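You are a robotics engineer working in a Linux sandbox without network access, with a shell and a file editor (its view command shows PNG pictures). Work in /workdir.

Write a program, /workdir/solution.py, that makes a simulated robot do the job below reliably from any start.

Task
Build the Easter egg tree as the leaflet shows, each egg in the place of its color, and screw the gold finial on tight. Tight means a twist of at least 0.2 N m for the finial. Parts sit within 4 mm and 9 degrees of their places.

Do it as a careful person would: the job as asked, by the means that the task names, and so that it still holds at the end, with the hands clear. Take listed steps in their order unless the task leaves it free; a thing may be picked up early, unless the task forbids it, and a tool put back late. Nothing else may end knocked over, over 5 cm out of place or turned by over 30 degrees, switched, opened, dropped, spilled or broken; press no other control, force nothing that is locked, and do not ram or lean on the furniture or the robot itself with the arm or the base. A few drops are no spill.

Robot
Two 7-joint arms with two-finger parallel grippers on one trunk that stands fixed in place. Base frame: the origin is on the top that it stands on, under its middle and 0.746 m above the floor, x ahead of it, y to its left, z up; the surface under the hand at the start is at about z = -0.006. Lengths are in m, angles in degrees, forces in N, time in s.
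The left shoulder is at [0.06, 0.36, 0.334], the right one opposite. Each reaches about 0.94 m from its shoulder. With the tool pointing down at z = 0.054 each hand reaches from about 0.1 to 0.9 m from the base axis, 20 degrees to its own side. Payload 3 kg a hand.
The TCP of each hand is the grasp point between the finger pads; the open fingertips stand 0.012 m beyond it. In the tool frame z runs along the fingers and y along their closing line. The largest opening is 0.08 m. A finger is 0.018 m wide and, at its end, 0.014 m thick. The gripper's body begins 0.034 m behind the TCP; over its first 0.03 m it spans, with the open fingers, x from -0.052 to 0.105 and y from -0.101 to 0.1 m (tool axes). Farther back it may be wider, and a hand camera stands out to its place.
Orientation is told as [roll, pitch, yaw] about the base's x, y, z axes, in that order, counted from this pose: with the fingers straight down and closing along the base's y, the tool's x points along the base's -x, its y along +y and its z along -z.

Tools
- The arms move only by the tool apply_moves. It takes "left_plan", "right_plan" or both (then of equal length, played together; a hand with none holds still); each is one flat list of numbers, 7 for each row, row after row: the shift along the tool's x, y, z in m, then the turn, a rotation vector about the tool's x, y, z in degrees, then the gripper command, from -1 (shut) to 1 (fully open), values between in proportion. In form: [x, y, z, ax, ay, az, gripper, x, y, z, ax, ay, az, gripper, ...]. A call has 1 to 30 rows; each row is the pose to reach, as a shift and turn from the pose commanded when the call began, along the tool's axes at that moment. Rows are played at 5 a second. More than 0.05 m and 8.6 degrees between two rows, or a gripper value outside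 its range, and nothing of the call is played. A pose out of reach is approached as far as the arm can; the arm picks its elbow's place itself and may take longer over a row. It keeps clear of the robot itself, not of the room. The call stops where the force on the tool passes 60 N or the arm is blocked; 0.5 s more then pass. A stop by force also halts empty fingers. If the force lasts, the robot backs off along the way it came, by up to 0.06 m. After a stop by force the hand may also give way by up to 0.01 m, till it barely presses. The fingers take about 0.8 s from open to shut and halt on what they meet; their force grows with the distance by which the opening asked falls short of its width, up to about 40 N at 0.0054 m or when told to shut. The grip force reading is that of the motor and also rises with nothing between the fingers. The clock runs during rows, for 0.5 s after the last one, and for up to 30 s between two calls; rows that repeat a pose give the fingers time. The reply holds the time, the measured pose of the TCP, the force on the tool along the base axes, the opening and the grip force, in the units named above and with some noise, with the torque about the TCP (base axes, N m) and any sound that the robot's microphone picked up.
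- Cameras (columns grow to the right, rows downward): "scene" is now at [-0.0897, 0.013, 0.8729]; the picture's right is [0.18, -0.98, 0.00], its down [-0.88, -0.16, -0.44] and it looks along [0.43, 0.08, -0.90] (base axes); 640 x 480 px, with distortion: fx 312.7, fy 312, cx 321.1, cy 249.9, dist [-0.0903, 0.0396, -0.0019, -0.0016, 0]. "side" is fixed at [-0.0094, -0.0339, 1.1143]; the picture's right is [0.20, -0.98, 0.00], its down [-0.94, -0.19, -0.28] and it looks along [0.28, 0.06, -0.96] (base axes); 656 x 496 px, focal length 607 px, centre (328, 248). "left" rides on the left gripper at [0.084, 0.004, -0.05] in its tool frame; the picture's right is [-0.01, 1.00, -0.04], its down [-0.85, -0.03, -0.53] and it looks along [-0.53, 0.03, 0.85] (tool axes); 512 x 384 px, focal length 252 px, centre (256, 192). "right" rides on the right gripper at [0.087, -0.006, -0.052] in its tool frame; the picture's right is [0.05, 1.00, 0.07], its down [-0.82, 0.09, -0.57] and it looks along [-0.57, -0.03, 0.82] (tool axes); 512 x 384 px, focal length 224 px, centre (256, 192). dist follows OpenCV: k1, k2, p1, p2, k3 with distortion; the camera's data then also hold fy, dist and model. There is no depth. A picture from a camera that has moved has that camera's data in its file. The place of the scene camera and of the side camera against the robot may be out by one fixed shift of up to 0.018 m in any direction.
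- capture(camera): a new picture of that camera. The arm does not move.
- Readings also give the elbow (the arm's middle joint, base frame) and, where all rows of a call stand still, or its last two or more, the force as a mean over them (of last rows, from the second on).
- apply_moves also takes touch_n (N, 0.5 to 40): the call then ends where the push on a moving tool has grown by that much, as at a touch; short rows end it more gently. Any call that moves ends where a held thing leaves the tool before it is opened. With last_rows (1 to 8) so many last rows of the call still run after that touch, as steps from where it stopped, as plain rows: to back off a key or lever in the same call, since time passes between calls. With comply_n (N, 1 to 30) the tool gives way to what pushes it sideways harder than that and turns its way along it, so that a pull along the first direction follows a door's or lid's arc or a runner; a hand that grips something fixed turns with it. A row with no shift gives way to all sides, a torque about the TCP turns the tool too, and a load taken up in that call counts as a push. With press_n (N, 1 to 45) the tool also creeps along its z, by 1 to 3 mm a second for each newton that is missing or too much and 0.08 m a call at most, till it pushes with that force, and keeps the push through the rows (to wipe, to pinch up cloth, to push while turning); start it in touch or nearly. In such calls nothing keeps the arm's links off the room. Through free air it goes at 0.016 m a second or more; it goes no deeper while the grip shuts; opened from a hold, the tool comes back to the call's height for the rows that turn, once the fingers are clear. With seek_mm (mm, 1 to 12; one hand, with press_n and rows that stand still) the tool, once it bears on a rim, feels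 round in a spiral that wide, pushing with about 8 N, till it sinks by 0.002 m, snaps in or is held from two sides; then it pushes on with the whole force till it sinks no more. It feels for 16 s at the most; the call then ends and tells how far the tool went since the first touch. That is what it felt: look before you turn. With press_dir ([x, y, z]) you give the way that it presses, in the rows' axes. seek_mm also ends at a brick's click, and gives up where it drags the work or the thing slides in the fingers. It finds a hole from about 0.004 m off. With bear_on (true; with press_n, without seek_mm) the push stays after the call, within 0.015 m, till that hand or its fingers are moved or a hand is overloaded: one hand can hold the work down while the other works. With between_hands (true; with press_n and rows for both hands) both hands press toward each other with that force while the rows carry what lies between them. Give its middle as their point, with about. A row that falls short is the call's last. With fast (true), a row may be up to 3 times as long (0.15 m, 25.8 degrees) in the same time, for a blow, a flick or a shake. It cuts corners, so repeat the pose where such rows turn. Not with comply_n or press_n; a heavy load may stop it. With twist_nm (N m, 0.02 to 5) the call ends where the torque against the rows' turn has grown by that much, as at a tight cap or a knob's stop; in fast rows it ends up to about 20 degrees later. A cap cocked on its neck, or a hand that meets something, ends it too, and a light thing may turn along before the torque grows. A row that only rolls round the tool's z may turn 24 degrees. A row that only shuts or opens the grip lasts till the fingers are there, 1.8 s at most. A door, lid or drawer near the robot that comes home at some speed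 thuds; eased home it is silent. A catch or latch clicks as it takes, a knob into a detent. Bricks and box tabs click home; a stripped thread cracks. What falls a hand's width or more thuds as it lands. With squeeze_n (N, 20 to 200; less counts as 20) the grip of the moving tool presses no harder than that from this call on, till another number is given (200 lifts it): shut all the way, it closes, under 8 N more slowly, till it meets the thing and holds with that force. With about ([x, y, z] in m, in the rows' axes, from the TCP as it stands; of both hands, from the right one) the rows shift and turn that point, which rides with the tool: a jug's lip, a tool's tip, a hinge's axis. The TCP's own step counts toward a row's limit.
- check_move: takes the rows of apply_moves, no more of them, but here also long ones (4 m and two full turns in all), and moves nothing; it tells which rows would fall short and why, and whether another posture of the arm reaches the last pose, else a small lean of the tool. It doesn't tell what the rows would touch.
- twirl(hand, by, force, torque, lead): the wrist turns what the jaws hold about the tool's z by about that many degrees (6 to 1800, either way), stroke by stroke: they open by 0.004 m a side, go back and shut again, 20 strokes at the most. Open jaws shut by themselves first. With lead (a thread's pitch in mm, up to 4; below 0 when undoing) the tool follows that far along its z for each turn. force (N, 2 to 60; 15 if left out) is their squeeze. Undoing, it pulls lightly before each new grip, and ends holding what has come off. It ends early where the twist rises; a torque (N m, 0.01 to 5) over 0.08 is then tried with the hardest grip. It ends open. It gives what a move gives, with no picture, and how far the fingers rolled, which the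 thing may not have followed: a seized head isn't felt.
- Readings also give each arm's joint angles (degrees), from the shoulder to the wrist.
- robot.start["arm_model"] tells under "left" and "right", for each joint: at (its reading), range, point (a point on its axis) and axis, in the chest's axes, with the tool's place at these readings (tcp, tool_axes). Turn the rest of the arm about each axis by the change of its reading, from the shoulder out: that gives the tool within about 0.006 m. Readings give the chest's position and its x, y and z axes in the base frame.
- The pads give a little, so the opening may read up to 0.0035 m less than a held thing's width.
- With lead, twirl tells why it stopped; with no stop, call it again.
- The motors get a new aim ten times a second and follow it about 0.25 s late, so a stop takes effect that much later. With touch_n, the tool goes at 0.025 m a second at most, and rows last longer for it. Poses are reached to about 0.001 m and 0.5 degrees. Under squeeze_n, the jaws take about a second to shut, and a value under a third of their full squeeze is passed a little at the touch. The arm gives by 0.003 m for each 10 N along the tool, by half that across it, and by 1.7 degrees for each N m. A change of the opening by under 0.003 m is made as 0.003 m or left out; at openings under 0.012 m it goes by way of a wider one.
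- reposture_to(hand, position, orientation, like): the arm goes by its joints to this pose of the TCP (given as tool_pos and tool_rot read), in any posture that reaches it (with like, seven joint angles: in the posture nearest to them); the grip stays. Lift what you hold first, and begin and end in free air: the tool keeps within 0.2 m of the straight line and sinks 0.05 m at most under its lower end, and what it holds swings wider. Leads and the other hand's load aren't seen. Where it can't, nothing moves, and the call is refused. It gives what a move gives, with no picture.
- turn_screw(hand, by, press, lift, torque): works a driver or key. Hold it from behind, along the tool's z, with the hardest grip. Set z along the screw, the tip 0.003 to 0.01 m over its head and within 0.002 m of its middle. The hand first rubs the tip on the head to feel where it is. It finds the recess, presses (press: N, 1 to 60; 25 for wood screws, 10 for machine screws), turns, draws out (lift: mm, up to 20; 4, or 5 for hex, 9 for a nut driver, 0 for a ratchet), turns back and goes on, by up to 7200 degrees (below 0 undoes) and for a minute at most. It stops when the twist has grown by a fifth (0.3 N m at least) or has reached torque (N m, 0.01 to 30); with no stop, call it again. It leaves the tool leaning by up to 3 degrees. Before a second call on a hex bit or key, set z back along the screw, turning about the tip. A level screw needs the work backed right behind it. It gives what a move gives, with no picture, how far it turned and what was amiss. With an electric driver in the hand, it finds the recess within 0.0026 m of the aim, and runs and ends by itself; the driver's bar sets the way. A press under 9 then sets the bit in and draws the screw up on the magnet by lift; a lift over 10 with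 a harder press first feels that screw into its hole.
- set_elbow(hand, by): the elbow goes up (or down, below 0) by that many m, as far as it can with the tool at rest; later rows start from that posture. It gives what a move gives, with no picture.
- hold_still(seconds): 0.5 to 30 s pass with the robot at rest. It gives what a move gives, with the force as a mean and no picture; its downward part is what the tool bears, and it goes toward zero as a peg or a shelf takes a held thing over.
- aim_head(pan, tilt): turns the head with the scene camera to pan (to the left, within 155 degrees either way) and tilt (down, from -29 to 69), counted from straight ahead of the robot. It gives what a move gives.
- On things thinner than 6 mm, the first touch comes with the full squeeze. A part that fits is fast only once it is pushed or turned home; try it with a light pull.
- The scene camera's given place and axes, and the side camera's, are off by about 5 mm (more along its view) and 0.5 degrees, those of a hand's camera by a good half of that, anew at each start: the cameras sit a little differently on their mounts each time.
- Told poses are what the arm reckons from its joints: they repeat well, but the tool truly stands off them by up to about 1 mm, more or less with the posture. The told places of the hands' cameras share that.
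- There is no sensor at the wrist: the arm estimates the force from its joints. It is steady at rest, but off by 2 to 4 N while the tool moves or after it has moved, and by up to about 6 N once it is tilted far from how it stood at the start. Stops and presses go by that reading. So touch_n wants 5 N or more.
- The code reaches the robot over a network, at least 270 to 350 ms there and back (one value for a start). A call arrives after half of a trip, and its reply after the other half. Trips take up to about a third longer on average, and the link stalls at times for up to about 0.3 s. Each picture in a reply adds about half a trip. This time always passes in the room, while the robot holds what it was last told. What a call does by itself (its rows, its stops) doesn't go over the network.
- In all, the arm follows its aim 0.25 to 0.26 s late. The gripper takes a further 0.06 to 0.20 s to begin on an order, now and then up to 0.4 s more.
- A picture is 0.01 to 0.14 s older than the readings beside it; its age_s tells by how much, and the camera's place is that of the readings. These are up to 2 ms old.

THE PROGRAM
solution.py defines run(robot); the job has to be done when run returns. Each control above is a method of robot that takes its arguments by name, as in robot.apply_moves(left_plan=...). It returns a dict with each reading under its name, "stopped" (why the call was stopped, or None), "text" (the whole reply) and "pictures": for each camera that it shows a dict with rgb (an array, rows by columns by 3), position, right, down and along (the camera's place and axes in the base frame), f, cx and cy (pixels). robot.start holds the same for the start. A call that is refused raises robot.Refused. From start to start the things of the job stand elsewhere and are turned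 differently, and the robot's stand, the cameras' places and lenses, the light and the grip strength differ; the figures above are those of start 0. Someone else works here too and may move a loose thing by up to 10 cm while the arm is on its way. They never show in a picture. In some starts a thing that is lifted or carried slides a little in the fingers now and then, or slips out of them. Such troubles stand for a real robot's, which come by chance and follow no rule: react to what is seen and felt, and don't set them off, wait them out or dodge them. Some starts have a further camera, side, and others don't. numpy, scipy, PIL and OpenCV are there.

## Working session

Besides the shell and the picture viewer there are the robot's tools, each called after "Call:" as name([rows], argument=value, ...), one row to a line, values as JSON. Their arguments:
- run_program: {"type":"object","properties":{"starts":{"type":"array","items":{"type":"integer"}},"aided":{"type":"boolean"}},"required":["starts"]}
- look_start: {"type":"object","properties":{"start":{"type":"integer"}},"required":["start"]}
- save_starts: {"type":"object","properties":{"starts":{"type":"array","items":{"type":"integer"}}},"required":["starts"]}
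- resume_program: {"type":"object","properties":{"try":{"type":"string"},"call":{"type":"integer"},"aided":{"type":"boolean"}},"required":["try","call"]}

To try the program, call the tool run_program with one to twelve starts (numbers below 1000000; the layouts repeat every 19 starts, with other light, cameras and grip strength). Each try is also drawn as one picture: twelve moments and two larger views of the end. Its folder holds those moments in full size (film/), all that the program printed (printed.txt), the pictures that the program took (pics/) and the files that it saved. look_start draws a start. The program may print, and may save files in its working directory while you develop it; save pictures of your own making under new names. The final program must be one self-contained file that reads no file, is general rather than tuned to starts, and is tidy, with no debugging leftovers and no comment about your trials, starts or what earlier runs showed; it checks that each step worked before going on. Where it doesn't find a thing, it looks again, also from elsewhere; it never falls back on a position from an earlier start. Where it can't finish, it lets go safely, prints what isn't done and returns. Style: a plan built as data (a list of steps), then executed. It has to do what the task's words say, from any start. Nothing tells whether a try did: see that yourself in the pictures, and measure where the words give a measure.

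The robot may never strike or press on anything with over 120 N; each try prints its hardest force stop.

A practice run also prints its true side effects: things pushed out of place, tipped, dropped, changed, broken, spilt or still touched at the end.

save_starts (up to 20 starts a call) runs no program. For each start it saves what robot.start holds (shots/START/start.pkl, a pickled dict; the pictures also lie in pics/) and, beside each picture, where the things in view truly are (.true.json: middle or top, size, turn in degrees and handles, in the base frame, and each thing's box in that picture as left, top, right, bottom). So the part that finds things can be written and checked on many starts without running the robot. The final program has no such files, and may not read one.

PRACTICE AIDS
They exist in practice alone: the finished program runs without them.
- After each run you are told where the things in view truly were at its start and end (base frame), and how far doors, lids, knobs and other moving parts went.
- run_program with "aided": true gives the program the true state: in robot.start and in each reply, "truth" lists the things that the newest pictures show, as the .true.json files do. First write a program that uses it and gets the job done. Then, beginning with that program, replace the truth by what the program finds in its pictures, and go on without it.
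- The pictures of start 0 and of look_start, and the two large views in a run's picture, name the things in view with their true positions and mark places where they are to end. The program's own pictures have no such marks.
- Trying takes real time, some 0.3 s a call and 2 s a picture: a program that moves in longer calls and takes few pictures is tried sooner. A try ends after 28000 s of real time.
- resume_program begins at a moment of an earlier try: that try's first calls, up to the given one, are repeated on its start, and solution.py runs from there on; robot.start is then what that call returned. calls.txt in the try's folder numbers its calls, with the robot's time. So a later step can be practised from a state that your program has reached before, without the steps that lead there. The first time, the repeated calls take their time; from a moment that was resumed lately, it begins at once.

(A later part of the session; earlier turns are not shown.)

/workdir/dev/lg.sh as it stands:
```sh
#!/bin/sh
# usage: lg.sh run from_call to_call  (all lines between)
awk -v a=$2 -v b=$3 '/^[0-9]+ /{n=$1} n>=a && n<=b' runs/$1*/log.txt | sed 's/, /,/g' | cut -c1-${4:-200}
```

```bash
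cd /workdir && cat src/p7_hands.py
```

```text
# ---------------------------------------------------------------- choosing how to take and to put

@dataclass(eq=False)
class Goal:
    """Where a thing is to be let go, and from how far above it comes down."""
    pose: Pose
    rise: float
    on_tree: bool = False
    rigid: bool = False  # whether a round thing has to keep its turn about its own axis
    costs: dict = field(default_factory=dict)

    def seats(self, shape, hold):
        """The tool's poses that bring a held shape here."""
        if shape.kind == "branch":
            return [self.pose @ Pose(turn(EZ, yaw)) @ hold.inv for yaw in (0, 180)]
        if self.rigid:
            return [self.pose @ hold.inv]
        yaws = range(0, 360, 15) if self.pose.z[2] > 0.9 else heading(self.pose.z) + np.array([0, 180])
        leans = (0,) if self.on_tree or angle_between(hold.z, -EZ) < 25 else (0, 8, 16)
        return [self.tool(shape, hold, tool_axes(yaw), lean) for yaw in yaws for lean in leans]

    def tool(self, shape, hold, near, lean=20):
        """The tool's pose, turned least from the axes near, that brings a held shape here. On the ground it rights itself from a lean."""
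        if shape.kind == "branch" or self.rigid:
            return min(self.seats(shape, hold), key=Pose(near).angle_to)
        R = swing(near @ hold.z, self.pose.z) @ near
        if self.on_tree:
            return Pose(R, self.pose.p - R @ hold.p)
        R = Pose(R).toward(Pose(near), lean / max(Pose(R).angle_to(Pose(near)), lean, 1)).R
        return Pose(R, self.pose.p + (shape.depth_below(R @ hold.R) - shape.depth_below(self.pose.R)) * EZ - R @ hold.p)


@dataclass
class Way:
    """Poses for the tool to go through, the last being where the fingers shut or open."""
    arm: Arm
    path: list
    opening: float
    width: float
    onward: list = field(default_factory=list)
    posture: np.ndarray = None


def grips(shape, pose, anyhow):
    """(cost, tool pose, width between the fingers) for each way of gripping a shape; anyhow adds those unfit for mounting it."""
    if shape.kind == "branch":
        radius, bar, pad = shape.peg[0], shape.radius * 1.13, shape.radius * 1.75
        spots = [(out / 0.08, out, bar) for out in np.arange(0.026, radius - 0.02, 0.007)] + [(3, radius, pad)]
        up = turn(EX, 0 if pose.z[2] > 0 else 180)
        leans = [(abs(tilt + 15) / 40, tool_axes(180, tilt)) for tilt in (0, -10, -20, -30, -40)]
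        leans += [(0.5, tool_axes(0, tilt)) for tilt in (40, 50, 60) if anyhow]
        return [(cost + more + lift / 8, pose @ Pose(up @ turn(EZ, end)) @ Pose(axes, (out, 0, lift * MM)), width)
                for cost, out, width in spots for end in (0, 180) for more, axes in leans for lift in (2, 5, 8.5)]
    width, waist = 2 * shape.radius, pose(shape.waist * EZ)
    if pose.z[2] > 0.95:
        return [(lift / 6, Pose(tool_axes(yaw, tilt), waist + lift * MM * EZ), width)
                for yaw in range(0, 360, 15) for tilt in range(-30, 61, 10) for lift in (2, 5.5)]
    found = [((lift + along) / 8, Pose(tool_axes(heading(pose.z) + yaw, tilt), waist + (lift * EZ + along * pose.z) * MM), width)
             for yaw in (0, 180) for tilt in range(-35, 61, 5) for lift in (1.5, 3.5, 5.5) for along in (0, 5)]
    for cost, skew in ((1.5, 22), (1.5, -22), (3, 45), (3, -45), (3, 68), (3, -68), (2, 90)) if anyhow else ():
        yaw = heading(pose.z) + skew
        across = pose(shape.skin) @ level(yaw + 90)
        middle = np.r_[pose(shape.skin[[across.argmin(), across.argmax()]]).mean(0)[:2], waist[2]]
        found += [(cost + lift / 8, Pose(tool_axes(yaw + flip, tilt), middle + lift * MM * EZ), np.ptp(across))
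                  for flip in (0, 180) for tilt in range(-30, 61, 10) for lift in (1.5, 5.5)]
    return found


def crowding(gaps, least, ample):
    """The cost of clearances: none where they are ample, endless below the least."""
    return np.where(gaps < least, np.inf, 2.5 * np.maximum(0, 1 - gaps / ample) ** 2).sum(-1)


class Planner:
    LEAST, AMPLE = np.array([3, 0]) * MM, np.array([22, 8]) * MM  # round the hand's body and round the fingers

    def __init__(self, bench, arms, reserved=NO_BALLS):
        self.bench, self.arms, self.reserved = bench, arms, reserved

    def best_way(self, thing, options, paths, sequel=None):
        """The cheapest Way among (cost, arm, last pose, width) options.

        paths gives the (cost, path, onward poses, load) that lead to a last pose, and sequel the cost of what comes after.
        """
        around = self.bench.obstacles([thing], ground=False) + Obstacles(balls=[self.reserved])
        ground, sifted = self.bench.ground(), []
        spare = 0 if thing.state == "held" else 0.8 * MM
        least = self.LEAST + spare
        for arm, width in {(option[1], option[3]): None for option in options}:
            costs, poses = zip(*[(cost, pose) for cost, whose, pose, wide in options if whose is arm and wide == width])
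            R, p = stacked(poses)
            room = np.minimum(arm.hand.body_gap(R, p, ground) - MM, arm.hand.finger_gap(R, p, ground, width + 14 * MM))
            high = np.nonzero(room > 0.5 * MM + spare)[0]
            for extra, opening in ((0, width + 14 * MM), (0.7, width + 6.5 * MM)) if len(high) else ():
                tight = crowding(arm.hand_gaps(R[high], p[high], around, opening)[:, :2], least, self.AMPLE)
                sifted += [(costs[k] + extra + more + (sequel(arm, poses[k], width) if sequel else 0), arm, poses[k], opening, width)
                           for k, more in zip(high, tight) if np.isfinite(more)]

        def judge(arm, last, opening, width):
            for cost, path, onward, load in paths(arm, last):
                gaps = arm.hand_gaps(*stacked(densify(path + onward, 0.012)), around, opening, load)
                if (gaps[:, :2] >= least).all() and gaps[:, 2].min() >= min(gaps[-1, 2], 0) - MM:
                    found = arm.posture_for(path + onward, around + ground)
                    there = arm.hand_gaps(*stacked([last]), around, opening)[0]
                    cost += np.subtract(*crowding(np.array([gaps.min(0), there])[:, :2], least, self.AMPLE))
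                    return found and (cost + found[0], Way(arm, path, opening, width, onward, found[1]))
            return None

        return cheapest([option for option in sifted if np.isfinite(option[0])], judge)

    def to_take(self, thing, goal=None, pose=None, arms=None):
        """(cost, Way) for taking a thing so that it can be put at the goal, or None."""
        pose = pose or thing.pose

        def paths(arm, grip):
            load = placed(grip.inv @ pose, thing.shape.balls) if thing.state != "built" else NO_BALLS
            for cost, lift, away in (0, 14, -grip.z), (0.2, 14, EZ), (1, 2, unit(-grip.z * (1, 1, 0.02))):
                lifted = grip.shifted(lift * MM * EZ)
                yield cost, [lifted.shifted(0.055 * away), lifted, grip], [], load

        def cost_to_put(arm, grip, width, exact=False):
            hold = grip.inv @ pose
            along = hold.inv.p[0 if thing.kind == "branch" else 2]
            key = arm.side, round(abs(along) / 0.004), *np.round(20 * (hold.R.ravel() if goal.rigid else hold.z))
            if exact or key not in goal.costs:
                goal.costs[key] = (self.to_put(arm, thing, hold, width, goal) or (np.inf,))[0]
            return goal.costs[key]

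        ways = grips(thing.shape, pose, anyhow=goal is None or goal.rigid)
        options = [(cost + 0.3 * arm.parked, arm, grip, width) for arm in arms or self.arms for cost, grip, width in ways]
        while True:
            found = self.best_way(thing, options, paths, goal and cost_to_put)
            if not (found and goal) or np.isfinite(cost_to_put(found[1].arm, found[1].path[-1], found[1].width, exact=True)):
                return found

    def to_put(self, arm, thing, hold, width, goal):
        """(cost, Way) for putting a held thing at the goal, or None."""
        def paths(arm, seat):
            above = seat.shifted(goal.rise * EZ)
            for cost, away in (0, -seat.z), (0.5, EZ):
                looks = [above.shifted(0.05 * away + aside * seat.y) for aside in ((0.022, -0.018) if goal.on_tree else (0,))]
                yield cost, [*looks, above, seat], [seat.shifted(0.06 * away)], NO_BALLS

        options = []
        for seat in goal.seats(thing.shape, hold):
            tilt = np.degrees(np.arctan2(seat.x[2], -seat.z[2]))
            liked, allowed = {"egg": (30, 75), "bead": (0, 36), "finial": (0, 3), "branch": (-15, 40)}[thing.kind]
            if not goal.on_tree or abs(tilt - liked) < allowed:
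                lean = angle_between(seat.R @ hold.z, goal.pose.z)
                options.append((abs(tilt - liked) / 25 if goal.on_tree else abs(tilt) / 60 + lean / 10, arm, seat, width))
        return self.best_way(thing, options, paths)

    def free_spots(self, thing, count=8):
        """Places on the mat or the table with room round them, the best first."""
        bench = self.bench
        points = lattice(bench.mat, (-0.28, -0.44), (0.15, 0.44), 0.015).reshape(-1, 3)
        points[:, 2] = bench.floor(points)
        around = bench.obstacles([thing], ground=False) + Obstacles(balls=[TRUNK] + [arm.linkage.column for arm in self.arms])
        flat = np.ptp(bench.floor(points[:, None] + 0.03 * circle(8)), axis=1) == 0
        points = points[flat & (around.gap(points + 0.008 * EZ) > 0.022) & (length(points - bench.stand.pose.p) > 0.2)]
        cost = (length(points - thing.pose.p) + 2 * np.abs(points[:, 1]) + 40 * (bench.mat.p[2] - points[:, 2])
                - 30 * np.minimum(around.gap(points + 0.05 * EZ), 0.08))
        points, chosen = points[np.argsort(cost)], []
        while len(points) and len(chosen) < count:
            chosen.append(points[0])
            points = points[length(points - points[0]) > 0.07]
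        return chosen

    def to_set_aside(self, thing, goal=None):
        """A Way to take a thing and a Goal on free ground, from where it is easier to bring to the goal; or None."""
        spots = self.free_spots(thing)
        for spot in spots:
            standing = resting(thing.shape, spot, np.eye(3))
            way = self.to_take(thing, goal, standing.pose) and self.to_take(thing, standing)
            if way:
                return way[1], standing
        for spot, yaw in itertools.product(spots[:4] if not thing.upright else (), range(0, 360, 60)):
            lying = resting(thing.shape, spot, turn(EZ, yaw) @ thing.pose.R, rigid=True)
            way = self.to_take(thing, resting(thing.shape, spot, np.eye(3)), lying.pose) and self.to_take(thing, lying)
            if way:
                return way[1], lying
        return None


def resting(shape, spot, R, rigid=False):
    return Goal(Pose(R, spot + shape.depth_below(R) * EZ), 14 * MM, rigid=rigid)


# ---------------------------------------------------------------- taking and putting

class Handler:
    """Moves one thing at a time, and knows how to get the hand clear at any moment."""

    SQUEEZE = {"branch": 40, "bead": 30, "egg": 30, "finial": 30}
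    NUDGES = np.vstack([np.zeros((2, 3)), 1.3 * MM * circle(5), 2.4 * MM * circle(7)])

    def __init__(self, eyes, planner):
        self.eyes, self.finder, self.planner = eyes, eyes.finder, planner
        self.arm = self.thing = self.hold = self.width = None
        self.way_out = []

    def follow(self, arm, thing, path):
        """Looks at the thing that is to be taken, and carries the path over to where it is seen."""
        before, picture = thing.pose, self.eyes.capture(arm)
        self.finder.check_neighbours(thing, picture)
        if not self.finder.look_again(thing, picture) or length(thing.pose.p - before.p) > 7 * MM:
            raise Trouble(f"the {thing.name} is not where it was")
        if self.eyes.bench.having("lost"):
            raise Trouble("something nearby is not where it was")
        axis = 0 if thing.kind == "branch" else 2
        yaw = heading(thing.pose.R[:, axis]) - heading(before.R[:, axis]) if abs(before.R[2, axis]) < 0.9 else 0
        return [pose.turned_about(before.p, turn(EZ, yaw)).shifted(thing.pose.p - before.p) for pose in path]

    def take(self, thing, way):
        self.arm = arm = way.arm
        arm.open_to(way.opening)
        arm.travel(way.posture)
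        path = self.follow(arm, thing, way.path)
        for k in 1, 2:
            self.way_out = path[:k][::-1]
            if arm.feel(path[k], touch=8) and length(arm.tool.p - path[2].p) > 2 * MM:
                thing.state = "lost"
                raise Trouble(f"the hand met something on its way to the {thing.name}")
        path = self.follow(arm, thing, path)
        arm.trim(path[2])
        arm.shut(self.SQUEEZE[thing.kind])
        if not -5 * MM < arm.width - way.width < 2.5 * MM:
            thing.state = "lost"
            arm.open_to(way.opening)
            raise Trouble(f"the fingers did not close on the {thing.name}")
        hold = arm.tool.inv @ thing.pose
        axis = hold.x if thing.kind == "branch" else hold.z
        hold = Pose(swing(axis, axis * (1, 0, 1))) @ hold
        self.thing, self.width, thing.state = thing, way.width, "held"
        self.set_hold(Pose(hold.R, hold.p * (1, 0, 1)))
        self.withdraw()

    def set_hold(self, hold):
        self.hold, self.arm.load = hold, placed(hold, self.thing.shape.balls)

    def withdraw(self):
        poses, self.way_out = self.way_out, []
        if poses:
            self.arm.move(*poses, step=0.014)

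    def look_past_load(self):
        """A picture, after measuring in it how the held thing sits now."""
        arm, thing = self.arm, self.thing
        picture = self.eyes.capture(arm)
        thing.pose = arm.tool @ self.hold
        if not self.finder.in_hand(thing, picture, arm.tool):
            print(f"The {thing.name} is hard to make out in the hand.")
        self.set_hold(arm.tool.inv @ thing.pose)
        return picture

    def approach(self, goal, sight):
        """Brings the held thing near the goal, which sight corrects from the pictures. Gives the Way and the true seat."""
        arm, thing = self.arm, self.thing
        for _ in range(4):
            found = self.planner.to_put(arm, thing, self.hold, self.width, goal)
            if not found:
                break
            way, pictures = found[1], []
            arm.travel(way.posture)
            for k, pose in enumerate(way.path[:-2]):
                if k:
                    arm.move(pose)
                pictures.append(self.look_past_load())
            if sight:
                goal.pose = sight(pictures)
            seat = goal.tool(thing.shape, self.hold, way.path[-1].R)
            if seat.angle_to(way.path[-1]) < 4 and length(seat.p - way.path[-1].p) < 4 * MM:
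                return way, seat
        raise Trouble(f"the {thing.name} cannot be put down as it sits in the hand")

    def lower(self, goal, sight=None, slack=3 * MM, tries=1):
        """Lowers the held thing till it bears, at most slack above the goal. Gives the Way."""
        arm = self.arm
        for nudge in self.NUDGES[:tries]:
            way, seat = self.approach(goal, sight)
            above = seat.shifted(nudge + goal.rise * EZ)
            self.way_out = [above, way.path[-3]]
            arm.move(above.shifted(5 * MM * EZ), above, step=0.014)
            arm.trim(above)
            arm.feel(arm.aim.shifted(-(goal.rise + 2 * MM) * EZ), touch=8 if self.thing.kind == "branch" else 6,
                     step=0.005 if goal.rise > 0.03 else 0.002)
            self.thing.pose = arm.tool @ self.hold
            if arm.tool.p[2] - seat.p[2] < slack:
                return way
            self.withdraw()
        raise Trouble(f"the {self.thing.name} does not go down to its place")

    def let_go(self, way, state):
        arm, thing = self.arm, self.thing
        self.thing, thing.state, arm.load = None, state, NO_BALLS
        self.way_out = [arm.aim.shifted(way.onward[0].p - way.path[-1].p)]
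        arm.open_to(way.opening)
        self.withdraw()

    def put_down(self, goal):
        """Sets the held thing on the ground, and sees how it has come to rest."""
        thing = self.thing
        self.let_go(self.lower(goal, slack=6 * MM), "lost")
        picture = self.eyes.capture(self.arm)
        found = self.finder.recognise(thing.shape, goal.pose(thing.shape.waist * EZ), [picture], thing.colour) \
            if thing.kind != "branch" else self.finder.fit(thing, [picture], leeway(3, 3))
        if found.support > 0.5:
            thing.pose, thing.state = found.pose, "loose"
        self.eyes.search()

    def set_aside(self, thing, goal=None):
        """Moves a thing to where it is easier to take, or else one of the things that hem it in."""
        near = [other for other in self.eyes.bench.having("loose")
                if other is not thing and other.kind != "branch" and length(other.pose.p - thing.pose.p) < 0.12 + thing.shape.reach]
        for moved in [thing, *sorted(near, key=lambda other: length(other.pose.p - thing.pose.p))]:
            found = self.planner.to_take(moved) and self.planner.to_set_aside(moved, goal if moved is thing else None)
            if found:
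                self.take(moved, found[0])
                return self.put_down(found[1])
        raise Trouble(f"the {thing.name} is out of the hands' reach")

    def fetch(self, things, goal):
        """Takes whichever of these things is easiest to bring to the goal, moving it first if need be."""
        for _ in range(6):
            loose = [thing for thing in things if thing.state == "loose"]
            ways = [(*found, thing) for thing in loose if (found := self.planner.to_take(thing, goal))]
            if ways:
                _, way, thing = min(ways, key=lambda entry: entry[0])
                return self.take(thing, way)
            if not loose:
                raise Trouble("the part for it is not to be found")
            self.set_aside(min(loose, key=lambda thing: (self.planner.to_take(thing) or (99,))[0] - 2 * thing.upright), goal)
        raise Trouble("the part does not come to stand so that it can be taken")

    def get_clear(self):
        """Backs the hand out from wherever it is, and sets down what it still holds."""
        thing = self.thing
        try:
            self.withdraw()
            if thing and len(self.arm.load):
                self.put_down(self.nearest_rest())
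        finally:
            if self.thing and not len(self.arm.load):
                self.thing, thing.state, thing.pose = None, "lost", self.arm.tool @ self.hold

    def nearest_rest(self):
        thing = self.thing
        turns = [np.eye(3)] + [turn(EZ, yaw) @ turn(EY, 0 if thing.kind == "branch" else 95) for yaw in (90, 0, 180, 270)]
        for R, spot in itertools.product(turns, self.planner.free_spots(thing)):
            goal = resting(thing.shape, spot, R)
            room = self.eyes.bench.obstacles(ground=False).gap(goal.pose(thing.shape.balls[:, :3])) - thing.shape.balls[:, 3]
            if room.min() > 3 * MM and self.planner.to_put(self.arm, thing, self.hold, self.width, goal):
                return goal
        raise Trouble(f"there is no room to set the {thing.name} down")


class Screwing:
    """Turns a finial that the hand holds on its stud, stroke by stroke."""

    LEAD = 1.25 * MM / 360
    TIGHT = 0.4  # N m; twice what is asked, since the readings are rough
    FEWEST, MOST = 2.5 * 360, 9 * 360  # degrees after which a well started thread comes tight

    def __init__(self, arm, centre):
        self.arm, self.centre, self.height, self.width = arm, centre, arm.tool.p[2], arm.width
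        self.turned = 0.0

    def grip_again(self, sense, room):
        """Shuts the fingers, after rolling them back if the wrist has less room than that."""
        arm = self.arm
        sunk = np.clip(self.turned * self.LEAD, 0, 7 * MM)
        centred = Pose(swing(arm.aim.z, -EZ) @ arm.aim.R, (*self.centre[:2], self.height - sunk))
        if length(centred.p - arm.aim.p) > 0.3 * MM or centred.angle_to(arm.aim) > 0.3:
            arm.play([centred])
        if arm.roll_room(sense) < room:
            self.wind_back(sense)
        arm.shut(200)
        if abs(arm.width - self.width) > 3 * MM:
            raise Trouble("the finial has left the stud")

    def wind_back(self, sense):
        """The last few degrees go forward, so that the wrist's friction is in the readings before the stroke begins."""
        self.arm.roll(self.centre, -sense * (self.arm.roll_room(-sense) + 6))
        self.arm.roll(self.centre, sense * 6)

    def stroke(self, degrees, pace=20.0, **options):
        self.turned += self.arm.roll(self.centre, degrees, degrees * self.LEAD, pace, **options)

    def release(self, readings=1):
        """Opens the fingers, and gives the twist that they bore."""
        bearing = self.arm.twist(readings)
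        self.arm.open_to(self.width + 12 * MM)
        return bearing - self.arm.twist(readings)

    def tighten(self):
        """Tells whether the finial has run down its thread and come tight. The fingers end open."""
        self.wind_back(1)
        twists = [0.0]
        for _ in range(30):
            seated = twists[-1] > 0.15
            if seated:
                self.stroke(14, pace=3.5)
            else:
                self.stroke(self.arm.roll_room(1), twist_nm=0.2)
            twists.append(self.release(3 if seated else 1))
            if seated and (twists[-1] > self.TIGHT or min(twists[-5:]) > 0.7 * self.TIGHT):
                print(f"The finial takes {twists[-1]:.2f} N m after {self.turned / 360:.1f} turns.")
                return self.turned > self.FEWEST
            if self.turned > self.MOST:
                break
            self.grip_again(1, 20 if twists[-1] > 0.15 else 120)
        return False

    def undo(self):
        """Turns the finial off its thread again. The fingers end shut on it."""
        self.turned = min(self.turned, 6 * 360)
        while self.turned > -90:
            self.release()
            self.grip_again(-1, 120)
            self.stroke(-self.arm.roll_room(-1))
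```

```bash
cd /workdir && cat src/p8_job.py; dev/lg.sh 025 385 470 150
```

```text
# ---------------------------------------------------------------- building the tree

@dataclass(eq=False)
class Step:
    """One entry of the plan: the action, the parts that would do, and their seat on the stand or on an earlier step's part."""
    text: str
    action: object
    parts: list = field(default_factory=list)
    seat: Pose = None
    on: "Step" = None
    thing: Thing = None
    done: bool = False


class Builder:
    TRIES = 6

    def __init__(self, robot):
        self.robot = robot
        self.arms = [Arm(robot, side) for side in SIDES]
        self.arms[0].other, self.arms[1].other = self.arms[::-1]
        self.eyes = Eyes(robot, self.arms)
        self.bench = self.finder = self.planner = self.handler = None
        self.plan = []

    def prepare(self):
        """Surveys the bench, reads the leaflet and draws up the plan."""
        pictures = self.eyes.survey()
        self.bench, self.finder = self.eyes.bench, self.eyes.finder
        self.plan = make_plan(self.bench.kit, self.eyes.read_leaflet(pictures))
        self.bench.things = list(dict.fromkeys(thing for step in self.plan for thing in step.parts))
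        self.finder.find_lost(pictures)
        self.eyes.search()
        self.planner = Planner(self.bench, self.arms)
        self.handler = Handler(self.eyes, self.planner)

    def carry_out(self):
        for step in self.plan:
            if not self.attempt(step) and step.action not in (Builder.clear_ground, Builder.set_egg):
                break

    def attempt(self, step):
        for _ in range(self.TRIES):
            try:
                self.handler.get_clear()
                if not (step.thing and step.thing.state == "lost" and step.action is not Builder.screw_on and self.confirm(step)):
                    self.eyes.search()
                    step.action(self, step)
                step.done = True
            except Trouble as trouble:
                print(f"To {step.text}: {trouble}.")
            if step.done:
                break
        return step.done

    def finish(self):
        """Lets go, brings the hands clear and tells what is not done."""
        chores = [self.handler.get_clear] if self.handler else []
        for chore in chores + [arm.park for arm in self.arms]:
            try:
                chore()
            except Trouble as trouble:
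                print(f"To come clear: {trouble}.")
        undone = [step.text for step in self.plan if not step.done] if self.plan else ["build the tree"]
        print("Not done: " + "; ".join(undone) if undone else "The tree is built and its finial is tight.")

    # -- where things belong, and whether they are there

    def place(self, step):
        """Where a step's part belongs, as the tree stands now."""
        place = self.bench.stand.pose @ step.seat
        if step.on and step.on.thing.kind == "branch":
            branch = step.on.thing
            pegs = branch.pose([branch.shape.peg, branch.shape.peg * (-1, 1, 1)])
            place.p = min(pegs, key=lambda peg: length(peg - place.p)) + step.parts[0].shape.foot * EZ
        return place

    def sight_post(self, pictures):
        """Corrects the tree's place by its highest round part."""
        stand = self.bench.stand
        beads = [thing for thing in self.bench.having("built") if thing.kind == "bead"]
        mark = max(beads, key=lambda bead: bead.pose.p[2]) if len(beads) > 1 else stand
        found = self.finder.fit(mark, pictures, leeway((2, 2, 0.6), 0))
        if found.support < Finder.SURE and mark is not stand:
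            mark, found = stand, self.finder.fit(stand, pictures, leeway((2, 2, 0.6), 0))
        if found.support > Finder.SURE:
            self.bench.move_tree(stand.pose.shifted(found.pose.p - mark.pose.p))
        return found.support > Finder.SURE

    def sight_branch(self, branch, pictures, degrees=1.5):
        found = self.finder.fit(branch, pictures, leeway((1.2, 1.2, 0.8), (0.4, 0.4, degrees)))
        if found.support > Finder.SURE:
            branch.pose = found.pose
        return found.support > Finder.SURE

    def measure_tree(self):
        """Looks at the tree from several sides, and measures where it stands and how it is turned. Gives the pictures."""
        stand, arm = self.bench.stand, min(self.arms, key=lambda arm: arm.parked)
        pictures = self.eyes.round_tree(arm, 0.11, 0.27, 50, (90, 40, -20))
        found = max((self.finder.fit(stand, pictures, leeway((6, 6, 0.5), 0), stand.pose.shifted(shift))
                     for shift in [0 * EZ, *circle(6) * 0.02]), key=Fit.evidence)
        if found.support > Finder.SURE:
            self.bench.move_tree(found.pose)
        branches = [thing for thing in self.bench.having("built") if thing.kind == "branch"]
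        if branches:
            lowest = branches[0]
            found = max((self.finder.fit(lowest, pictures, leeway(1, (0.3, 0.3, 3)), lowest.pose @ Pose(turn(EZ, yaw)))
                         for yaw in range(-48, 49, 8)), key=Fit.evidence)
            yaw = wrap(heading(found.pose.x) - heading(lowest.pose.x))
            if found.support > Finder.SURE:
                self.bench.move_tree(stand.pose @ Pose(turn(EZ, yaw)))
        for branch in branches:
            self.sight_branch(branch, pictures, 4)
        return pictures

    def sits(self, step, pictures):
        """Whether the pictures show a step's part in its place; None if they do not show enough of that place."""
        thing, place = step.thing, self.place(step)
        found = self.finder.fit(thing, pictures, leeway((1.5, 1.5, 2), (1.5, 1.5, 3) if thing.kind == "branch" else (2, 2, 0)), place)
        if found.count < 25:
            return None
        if found.support < Finder.SURE or length(found.pose.p - place.p) > 3.5 * MM or found.pose.angle_to(place) > 8:
            return False
        yaw = wrap(heading(found.pose.x) - heading(place.x))
        thing.pose, thing.state = place @ Pose(turn(EZ, yaw)), "built"
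        return True

    def confirm(self, step, pictures=()):
        """Whether a step's part is in its place, by these pictures or else by more. If not, the part is lost."""
        if not (self.sits(step, pictures) or self.sits(step, self.measure_tree())):
            step.thing.state = "lost"
        return step.thing.state == "built"

    # -- the actions

    def clear_ground(self, _):
        """Moves away what the growing tree would cover or put out of reach."""
        tree = np.vstack([placed(self.bench.stand.pose @ step.seat, step.parts[0].shape.balls) for step in self.plan if step.seat])
        shade = Obstacles(balls=[tree * (1, 1, 0, 1)])
        for thing in self.bench.things:
            if thing.kind != "branch" and thing.state == "loose":
                now, later = ((Planner(self.bench, self.arms, balls).to_take(thing) or (99,))[0] for balls in (NO_BALLS, tree))
                if later > max(3, now + 1) or shade.gap(thing.pose.p[None] * (1, 1, 0))[0] < 0.04:
                    self.handler.set_aside(thing)

    def mount(self, step, goal, sight, slack):
        self.handler.fetch(step.parts, goal)
        step.thing = self.handler.thing
        return self.handler.lower(goal, sight, slack, tries=7)

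    def leave(self, step, way):
        self.handler.let_go(way, "lost")
        step.thing.pose, step.thing.state = self.place(step), "built"
        if not self.confirm(step, [self.eyes.capture(way.arm)]):
            raise Trouble(f"the {step.thing.name} is not seen in its place")

    def over_post(self, step, height):
        """A Goal on the post at this height, and a sight for it."""
        def sight(pictures):
            self.sight_post(pictures)
            return self.bench.stand.pose @ Pose(step.seat.R, height * EZ)

        rise = self.bench.kit.stand.top + step.parts[0].shape.foot + 5 * MM - height
        return Goal(sight([]), rise, on_tree=True), sight

    def thread_branch(self, step):
        self.leave(step, self.mount(step, *self.over_post(step, step.seat.p[2]), slack=4 * MM))

    def thread_bead(self, step):
        """The bead is led down the post as far as the hand's palm allows, and slides the rest."""
        height = max(step.seat.p[2], self.bench.kit.stand.top - 28 * MM)
        self.leave(step, self.mount(step, *self.over_post(step, height), slack=5 * MM))

    def set_egg(self, step):
        def sight(pictures):
            if not self.sight_branch(step.on.thing, pictures):
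                print("The peg is hard to make out.")
            return self.place(step)

        goal = Goal(self.place(step), Kit.PEG * self.bench.kit.mm + 4 * MM, on_tree=True)
        self.leave(step, self.mount(step, goal, sight, slack=3 * MM))

    def screw_on(self, step):
        """A finial that does not come tight as it should is taken off again, to be started anew."""
        goal, sight = self.over_post(step, step.seat.p[2] + 6 * self.bench.kit.mm)
        way = self.mount(step, goal, sight, slack=3 * MM)
        screwing, staying_on = Screwing(way.arm, step.thing.pose.p), False
        try:
            with self.tree_held(way.arm.other):
                staying_on = True
                step.done = screwing.tighten()
                if not step.done:
                    screwing.undo()
                    staying_on = False
                    raise Trouble("the finial does not run down its thread")
        finally:
            if staying_on:
                step.thing.pose = self.place(step)
                self.handler.let_go(way, "built" if step.done else "lost")
        self.measure_tree()

    @contextmanager
    def tree_held(self, arm):
        """Holds the tree by the end of a low branch, so that it does not turn with the finial."""
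        turner, load = arm.other, arm.other.load
        turner.staying, turner.load = True, np.vstack([ball_ring(0.085, z, 0.032, 18) for z in (-0.062, -0.12)])
        try:
            branches = [thing for thing in self.bench.having("built") if thing.kind == "branch"][:2]
            ways = [(*found, branch) for branch in branches if (found := self.planner.to_take(branch, arms=[arm]))]
            if not ways:
                raise Trouble("the other hand cannot reach the tree to hold it")
            _, way, branch = min(ways, key=lambda entry: entry[0])
            arm.open_to(way.opening)
            arm.travel(way.posture)
            before = branch.pose
            self.sight_branch(branch, [self.eyes.capture(arm)], 2)
            path = [branch.pose @ before.inv @ pose for pose in way.path]
            try:
                if arm.feel(path[1], touch=8) or arm.feel(path[2], touch=8):
                    raise Trouble("the other hand met something on its way to the tree")
                arm.trim(path[2])
                arm.shut(30)
                if abs(arm.width - way.width) > 5 * MM:
                    raise Trouble("the other hand did not close on the branch")
                yield
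            finally:
                arm.open_to(way.opening)
                arm.move(path[1], path[0], step=0.014)
        finally:
            turner.staying, turner.load = False, load

    def inspect(self, _):
        """A last look at every part; an egg that is not in its place is set again."""
        pictures = self.measure_tree()
        for step in self.plan:
            if step.done and step.thing and self.sits(step, pictures) is False and not self.confirm(step):
                step.done = False
                if step.action is Builder.set_egg:
                    self.attempt(step)


def make_plan(kit, layout):
    """The steps in the leaflet's order. The layout gives each branch's heading on the sheet and its eggs' colours."""
    def seat(height, yaw=0.0, out=0.0):
        return Pose(turn(EZ, yaw), (height * EZ + out * level(yaw)) * kit.mm)

    beads = [Thing("bead", kit.bead, WOOD) for _ in layout]
    eggs = [Thing(colour_name(colour) + " egg", kit.egg, colour) for _, colours in layout for colour in colours]
    frame, trimming = [], []
    for tier, (size, shape, (drawn, colours)) in enumerate(zip(("longest", "long", "short", "shortest"), kit.branches, layout)):
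        yaw, top = drawn - 90, Kit.COLLAR + tier * Kit.PITCH + Kit.BAR
        branch = Step(f"thread on the {size} branch", Builder.thread_branch, [Thing(size + " branch", shape, WHITE)],
                      seat(top - Kit.BAR / 2, yaw))
        frame += [branch, Step(f"thread a bead on the {size} branch", Builder.thread_bead, beads, seat(top + kit.bead.foot / kit.mm))]
        for end, colour in zip((0, 180), colours):
            trimming.append(Step(f"set the {colour_name(colour)} egg on the {size} branch", Builder.set_egg,
                                 [egg for egg in eggs if hue_gap(egg.colour, colour) < 20],
                                 seat(top + kit.egg.foot / kit.mm, yaw + end, Kit.PEG_RADII[tier]), on=branch))
    finial = Step("screw the finial on tight", Builder.screw_on, [Thing("finial", kit.finial, GOLD)],
                  seat(Kit.COLLAR + len(layout) * Kit.PITCH + kit.finial.foot / kit.mm))
    return [Step("clear the ground round the stand", Builder.clear_ground), *frame, finial, *trimming,
            Step("look the tree over", Builder.inspect)]


def run(robot):
    builder = Builder(robot)
    try:
        builder.prepare()
        builder.carry_out()
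    except Trouble as trouble:
        print(f"Cannot go on: {trouble}.")
    builder.finish()
385 757.1 apply l [0.3985,0.0799,0.2322] [0.2,0.2,149.4] F [-2.6,-0.8,0.8] -0.02 w 0.0414  
386 760.5 apply l [0.3988,0.0802,0.2319] [-0.1,-0.1,49.8] F [-1.5,-1.5,1.1] 0.11 w 0.0414  
387 761.6 apply l [0.3985,0.0799,0.2319] [-0.1,-0.1,43.4] F [-4.9,0.4,1.6] 0.02 w 0.0414  
388 762.9 apply l [0.3988,0.0799,0.2329] [-0.1,-0.1,43.5] F [-2.5,-2.6,0.5] 0.11 w 0.0292  
389 766.3 apply l [0.3978,0.0799,0.232] [0.3,-0.1,148.4] F [-5.8,0.4,2.7] -0.07 w 0.0292  
390 767.6 apply l [0.3987,0.0801,0.2317] [-0.1,0.3,148.9] F [-3.2,-0.3,-0.6] -0.01 w 0.0414  
391 771.2 apply l [0.3993,0.0804,0.2309] [-0.4,0.3,49.4] F [-2.3,-0.9,1.5] 0.01 w 0.0414  
392 772.3 apply l [0.3989,0.0799,0.2311] [-0.2,0.1,42.9] F [-3.5,-0.4,3.3] -0.02 w 0.0414  
393 773.5 apply l [0.3989,0.0799,0.2311] [-0.2,0.1,42.8] F [-3.7,0.1,1.4] 0.05 w 0.0296  
394 777.1 apply l [0.3988,0.0801,0.2307] [0.2,-0.1,149.3] F [-6.5,-2.2,1.4] 0.05 w 0.0296  
395 778.3 apply l [0.3989,0.0801,0.2307] [0.2,0.0,149.3] F [-2.9,-1.2,0.7] 0.07 w 0.0414  
396 782.0 apply l [0.399,0.08,0.2304] [-0.1,-0.1,49.9] F [-4.3,-0.7,-0.2] 0.01 w 0.0414  
397 783.0 apply l [0.399,0.0801,0.2304] [-0.2,-0.1,43.7] F [-3.9,-0.4,1.3] -0.04 w 0.0414  
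398 784.5 apply l [0.399,0.08,0.2304] [-0.1,-0.1,43.3] F [-3.7,-1.9,1.3] -0.08 w 0.0292  
399 787.9 apply l [0.3993,0.0797,0.2305] [-0.4,-0.5,-69.5] F [-3.3,-1.4,0.8] -0.04 w 0.0292  ['stopped in row 7 (left hand): the torque grew by the am
400 789.1 apply l [0.3993,0.0798,0.2305] [-0.4,-0.5,-69.4] F [-2.5,0.5,0.7] -0.02 w 0.0414  
401 790.2 apply l [0.3991,0.0804,0.2304] [-0.4,0.0,-69.4] F [-2.8,-0.3,1.1] -0.03 w 0.0414  
402 791.6 apply l [0.3982,0.0801,0.2303] [0.3,-0.1,-69.5] F [-4.3,-1.0,0.9] 0.01 w 0.0292  
403 794.1 apply l [0.3984,0.0801,0.2298] [0.3,0.0,147.3] F [-3.5,0.1,1.2] 0.06 w 0.0292  
404 795.3 apply l [0.3986,0.08,0.2298] [0.2,-0.1,147.1] F [-2.6,-0.2,1.2] 0.06 w 0.0422  
405 799.0 apply l [0.3987,0.0801,0.2303] [0.0,0.0,50.0] F [-2.7,-1.1,1.4] -0.06 w 0.0422  
406 800.0 apply l [0.3987,0.0802,0.2297] [0.0,0.0,43.5] F [-2.2,-1.7,0.5] 0.11 w 0.0422  
407 801.3 apply l [0.3986,0.0803,0.2297] [-0.1,0.0,43.6] F [-2.9,-1.0,0.6] 0.13 w 0.0296  
408 804.8 apply l [0.3983,0.0803,0.2287] [0.0,0.0,149.7] F [-5.6,0.4,0.5] -0.13 w 0.0296  
409 806.0 apply l [0.3983,0.0803,0.2287] [0.0,0.0,149.8] F [-5.0,-0.7,0.5] -0.12 w 0.0414  
410 809.5 apply l [0.3989,0.0798,0.2289] [0.0,0.1,49.1] F [-3.3,-0.6,1.1] -0.03 w 0.0414  
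411 810.5 apply l [0.399,0.0798,0.229] [0.0,0.1,43.1] F [-4.2,0.2,0.6] 0.11 w 0.0414  
412 811.7 apply l [0.3987,0.0799,0.229] [-0.1,0.1,43.1] F [-4.8,0.5,0.3] 0.11 w 0.0292  
413 815.2 apply l [0.3981,0.08,0.2283] [-0.1,0.0,149.5] F [-1.0,-0.5,2.0] 0.12 w 0.0292  
414 816.5 apply l [0.3981,0.08,0.2283] [-0.1,0.0,149.6] F [-1.7,-1.4,2.0] 0.1 w 0.0414  
415 819.9 apply l [0.3984,0.0802,0.2279] [0.2,0.0,49.3] F [-2.6,-2.0,0.9] -0.04 w 0.0414  
416 821.0 apply l [0.3986,0.0803,0.2279] [0.2,0.1,42.9] F [-1.7,0.2,-1.2] -0.02 w 0.0414  
417 822.2 apply l [0.3986,0.0803,0.2279] [0.2,0.1,43.0] F [-1.7,0.0,-1.2] -0.03 w 0.0292  
418 826.9 apply l [0.3987,0.08,0.2273] [0.2,-0.1,149.2] F [-4.1,0.5,1.8] 0.07 w 0.0292  
419 828.1 apply l [0.3983,0.08,0.2272] [0.2,0.0,149.3] F [-2.3,-0.6,0.1] 0.02 w 0.0411  
420 831.8 apply l [0.3988,0.08,0.227] [0.0,-0.1,50.5] F [-3.2,-1.9,1.2] 0.16 w 0.0411  
421 832.8 apply l [0.3986,0.0797,0.227] [0.0,-0.1,43.9] F [-1.1,-1.0,1.9] 0.09 w 0.0411  
422 834.1 apply l [0.3986,0.0799,0.2269] [0.0,-0.1,44.0] F [-2.1,-0.5,1.6] 0.1 w 0.0296  
423 836.1 apply l [0.3985,0.0796,0.2266] [-0.1,-0.1,-36.8] F [-3.1,-2.8,1.2] -0.27 w 0.0296  ['stopped in row 5 (left hand): the torque grew by the am
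424 837.4 apply l [0.3985,0.0796,0.2266] [-0.1,-0.1,-36.7] F [-2.6,-1.7,1.2] -0.14 w 0.0414  
425 838.4 apply l [0.3985,0.0796,0.2266] [-0.1,-0.1,-36.7] F [-2.6,-1.7,1.2] -0.13 w 0.0414  
426 840.4 apply l [0.3985,0.0795,0.2266] [-0.1,-0.1,-36.7] F [-2.6,-2.0,1.4] -0.16 w 0.0296  
427 841.5 apply l [0.3983,0.0797,0.2267] [-0.1,-0.1,-39.7] F [-3.9,-1.8,0.7] -0.14 w 0.0296  ['stopped in row 2 (left hand): the torque grew by the am
428 842.7 apply l [0.3983,0.0797,0.2267] [-0.1,-0.1,-39.7] F [-3.1,-2.0,0.5] -0.14 w 0.0414  
429 843.8 apply l [0.3983,0.0797,0.2266] [-0.1,-0.1,-39.7] F [-3.1,-2.0,0.5] -0.14 w 0.0414  
430 845.0 apply l [0.3983,0.0796,0.2267] [-0.1,-0.1,-39.7] F [-2.2,-2.0,0.6] -0.07 w 0.0296  
431 846.1 apply l [0.3981,0.0797,0.2267] [0.0,-0.1,-40.1] F [-3.9,-0.4,2.4] -0.04 w 0.0296  ['stopped in row 2 (left hand): the torque grew by the amo
432 847.4 apply l [0.3981,0.0797,0.2267] [0.0,-0.1,-40.1] F [-3.5,-0.3,2.5] -0.01 w 0.0414  
433 848.4 apply l [0.3989,0.0798,0.2267] [0.0,-0.1,-40.1] F [-2.6,-0.1,0.7] 0.04 w 0.0414  
434 850.2 apply l [0.3984,0.0794,0.2268] [0.0,-0.1,-40.1] F [-2.7,-1.2,0.9] 0.06 w 0.0296  
435 851.3 apply l [0.3983,0.0795,0.2268] [0.0,-0.1,-41.9] F [-2.9,-1.0,0.7] -0.03 w 0.0296  ['stopped in row 2 (left hand): the torque grew by the amo
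436 852.5 apply l [0.3984,0.0795,0.2268] [0.0,-0.1,-41.9] F [-2.9,-1.1,0.8] 0.02 w 0.0414  
437 853.6 apply l [0.3984,0.0795,0.2268] [0.0,-0.1,-41.9] F [-2.9,-1.0,0.8] 0.02 w 0.0414  
438 855.0 apply l [0.3983,0.0795,0.2268] [0.0,-0.1,-41.9] F [-3.5,-1.1,1.4] -0.06 w 0.0296  
439 856.2 apply l [0.3982,0.0796,0.2268] [0.0,-0.1,-46.1] F [-3.8,0.1,0.7] -0.12 w 0.0296  ['stopped in row 2 (left hand): the torque grew by the amou
440 857.5 apply l [0.3982,0.0796,0.2268] [0.0,-0.1,-46.1] F [-3.6,0.1,0.6] -0.11 w 0.0414  
441 858.5 apply l [0.3982,0.0796,0.2268] [0.0,-0.1,-46.1] F [-3.6,0.1,0.6] -0.11 w 0.0414  
442 860.0 apply l [0.3986,0.0792,0.2269] [0.1,-0.1,-46.1] F [-3.5,-2.8,-0.3] -0.13 w 0.0292  
443 861.0 apply l [0.3984,0.0792,0.2269] [0.1,-0.1,-46.5] F [-2.0,-1.1,0.6] 0.01 w 0.0292  ['stopped in row 2 (left hand): the torque grew by the amou
444 862.3 apply l [0.3985,0.0792,0.2269] [0.1,-0.1,-46.5] F [-1.9,-0.9,0.5] -0.04 w 0.0414  
445 863.3 apply l [0.3984,0.0792,0.2269] [0.1,-0.1,-46.5] F [-1.9,-0.8,0.6] -0.04 w 0.0414  
446 864.6 apply l [0.3984,0.0792,0.2269] [0.1,-0.1,-46.5] F [-2.2,-1.1,0.4] -0.03 w 0.0292  
447 865.7 apply l [0.3983,0.0793,0.2269] [0.1,-0.1,-47.9] F [-2.7,-1.1,1.8] -0.1 w 0.0292  ['stopped in row 2 (left hand): the torque grew by the amou
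448 867.0 apply l [0.3983,0.0793,0.2269] [0.1,-0.1,-47.9] F [-2.6,-1.9,1.9] -0.03 w 0.0414  
449 868.0 apply l [0.3983,0.0793,0.2269] [0.1,-0.1,-47.9] F [-2.6,-1.9,1.8] -0.03 w 0.0414  
450 869.2 apply l [0.3983,0.0793,0.2269] [0.1,-0.1,-47.9] F [-2.8,-1.8,2.0] -0.04 w 0.0292  
451 870.4 apply l [0.398,0.0793,0.2269] [0.1,-0.1,-51.5] F [-4.9,-0.6,0.8] -0.12 w 0.0292  ['stopped in row 2 (left hand): the torque grew by the amou
452 871.7 apply l [0.3981,0.0793,0.2269] [0.1,-0.1,-51.4] F [-3.8,-0.2,0.6] -0.01 w 0.0414  
453 872.7 apply l [0.3988,0.0797,0.2271] [0.1,-0.1,-51.4] F [-3.6,0.6,0.0] -0.04 w 0.0414  
454 874.2 apply l [0.3983,0.0794,0.2272] [0.1,-0.1,-51.5] F [-6.1,-2.0,0.8] -0.04 w 0.0292  
455 875.3 apply l [0.3985,0.0795,0.2268] [0.2,-0.1,-54.0] F [-2.9,-1.5,1.7] -0.31 w 0.0292  ['stopped in row 2 (left hand): the torque grew by the amo
456 876.5 apply l [0.3985,0.0795,0.2268] [0.2,-0.1,-54.0] F [-1.9,-0.2,1.3] -0.15 w 0.0414  
457 877.8 apply l [0.3982,0.0794,0.2268] [0.2,-0.1,-54.1] F [-3.5,-0.9,1.1] -0.15 w 0.0292  
458 878.9 apply l [0.3979,0.0794,0.227] [0.2,-0.1,-55.7] F [-4.1,0.3,-0.5] 0.06 w 0.0292  ['stopped in row 2 (left hand): the torque grew by the amoun
459 880.1 apply l [0.398,0.0794,0.227] [0.2,-0.1,-55.2] F [-2.9,-0.2,-0.2] 0.15 w 0.0414  
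460 881.2 apply l [0.3989,0.0795,0.227] [0.2,-0.1,-55.2] F [-2.7,-0.1,1.3] 0.18 w 0.0414  
461 882.6 apply l [0.3984,0.0793,0.227] [0.2,-0.1,-55.2] F [-5.7,-1.6,1.0] 0.17 w 0.0296  
462 883.7 apply l [0.3984,0.0792,0.227] [0.1,-0.1,-55.8] F [-6.3,-0.3,0.9] -0.18 w 0.0296  ['stopped in row 2 (left hand): the torque grew by the amou
463 885.0 apply l [0.3987,0.0794,0.2271] [0.2,-0.1,-55.6] F [-3.6,-0.3,1.4] -0.02 w 0.0414  
464 886.0 apply l [0.3986,0.0793,0.2271] [0.2,-0.1,-55.6] F [-3.8,-0.4,1.3] -0.01 w 0.0414  
465 887.5 apply l [0.3986,0.0799,0.2273] [0.1,-0.1,-55.6] F [-5.7,0.6,2.6] 0.03 w 0.0296  
466 888.6 apply l [0.3985,0.0803,0.2273] [0.1,-0.1,-57.7] F [-5.3,-1.0,0.0] -0.24 w 0.0292  ['stopped in row 2 (left hand): the torque grew by the amo
467 889.8 apply l [0.3989,0.0803,0.2275] [0.1,-0.1,-57.7] F [-3.2,-2.1,-0.2] -0.08 w 0.0414  
468 891.0 apply l [0.3987,0.0797,0.2261] [0.1,-0.1,-57.7] F [-4.4,0.1,-0.3] -0.03 w 0.0414  
469 892.3 apply l [0.3986,0.0795,0.2275] [0.1,-0.1,-57.8] F [-6.8,0.8,3.1] -0.09 w 0.0292  
470 893.4 apply l [0.3985,0.0796,0.2274] [0.2,-0.1,-59.5] F [-6.0,-1.5,-0.1] -0.14 w 0.0292  ['stopped in row 2 (left hand): the torque grew by the am
```

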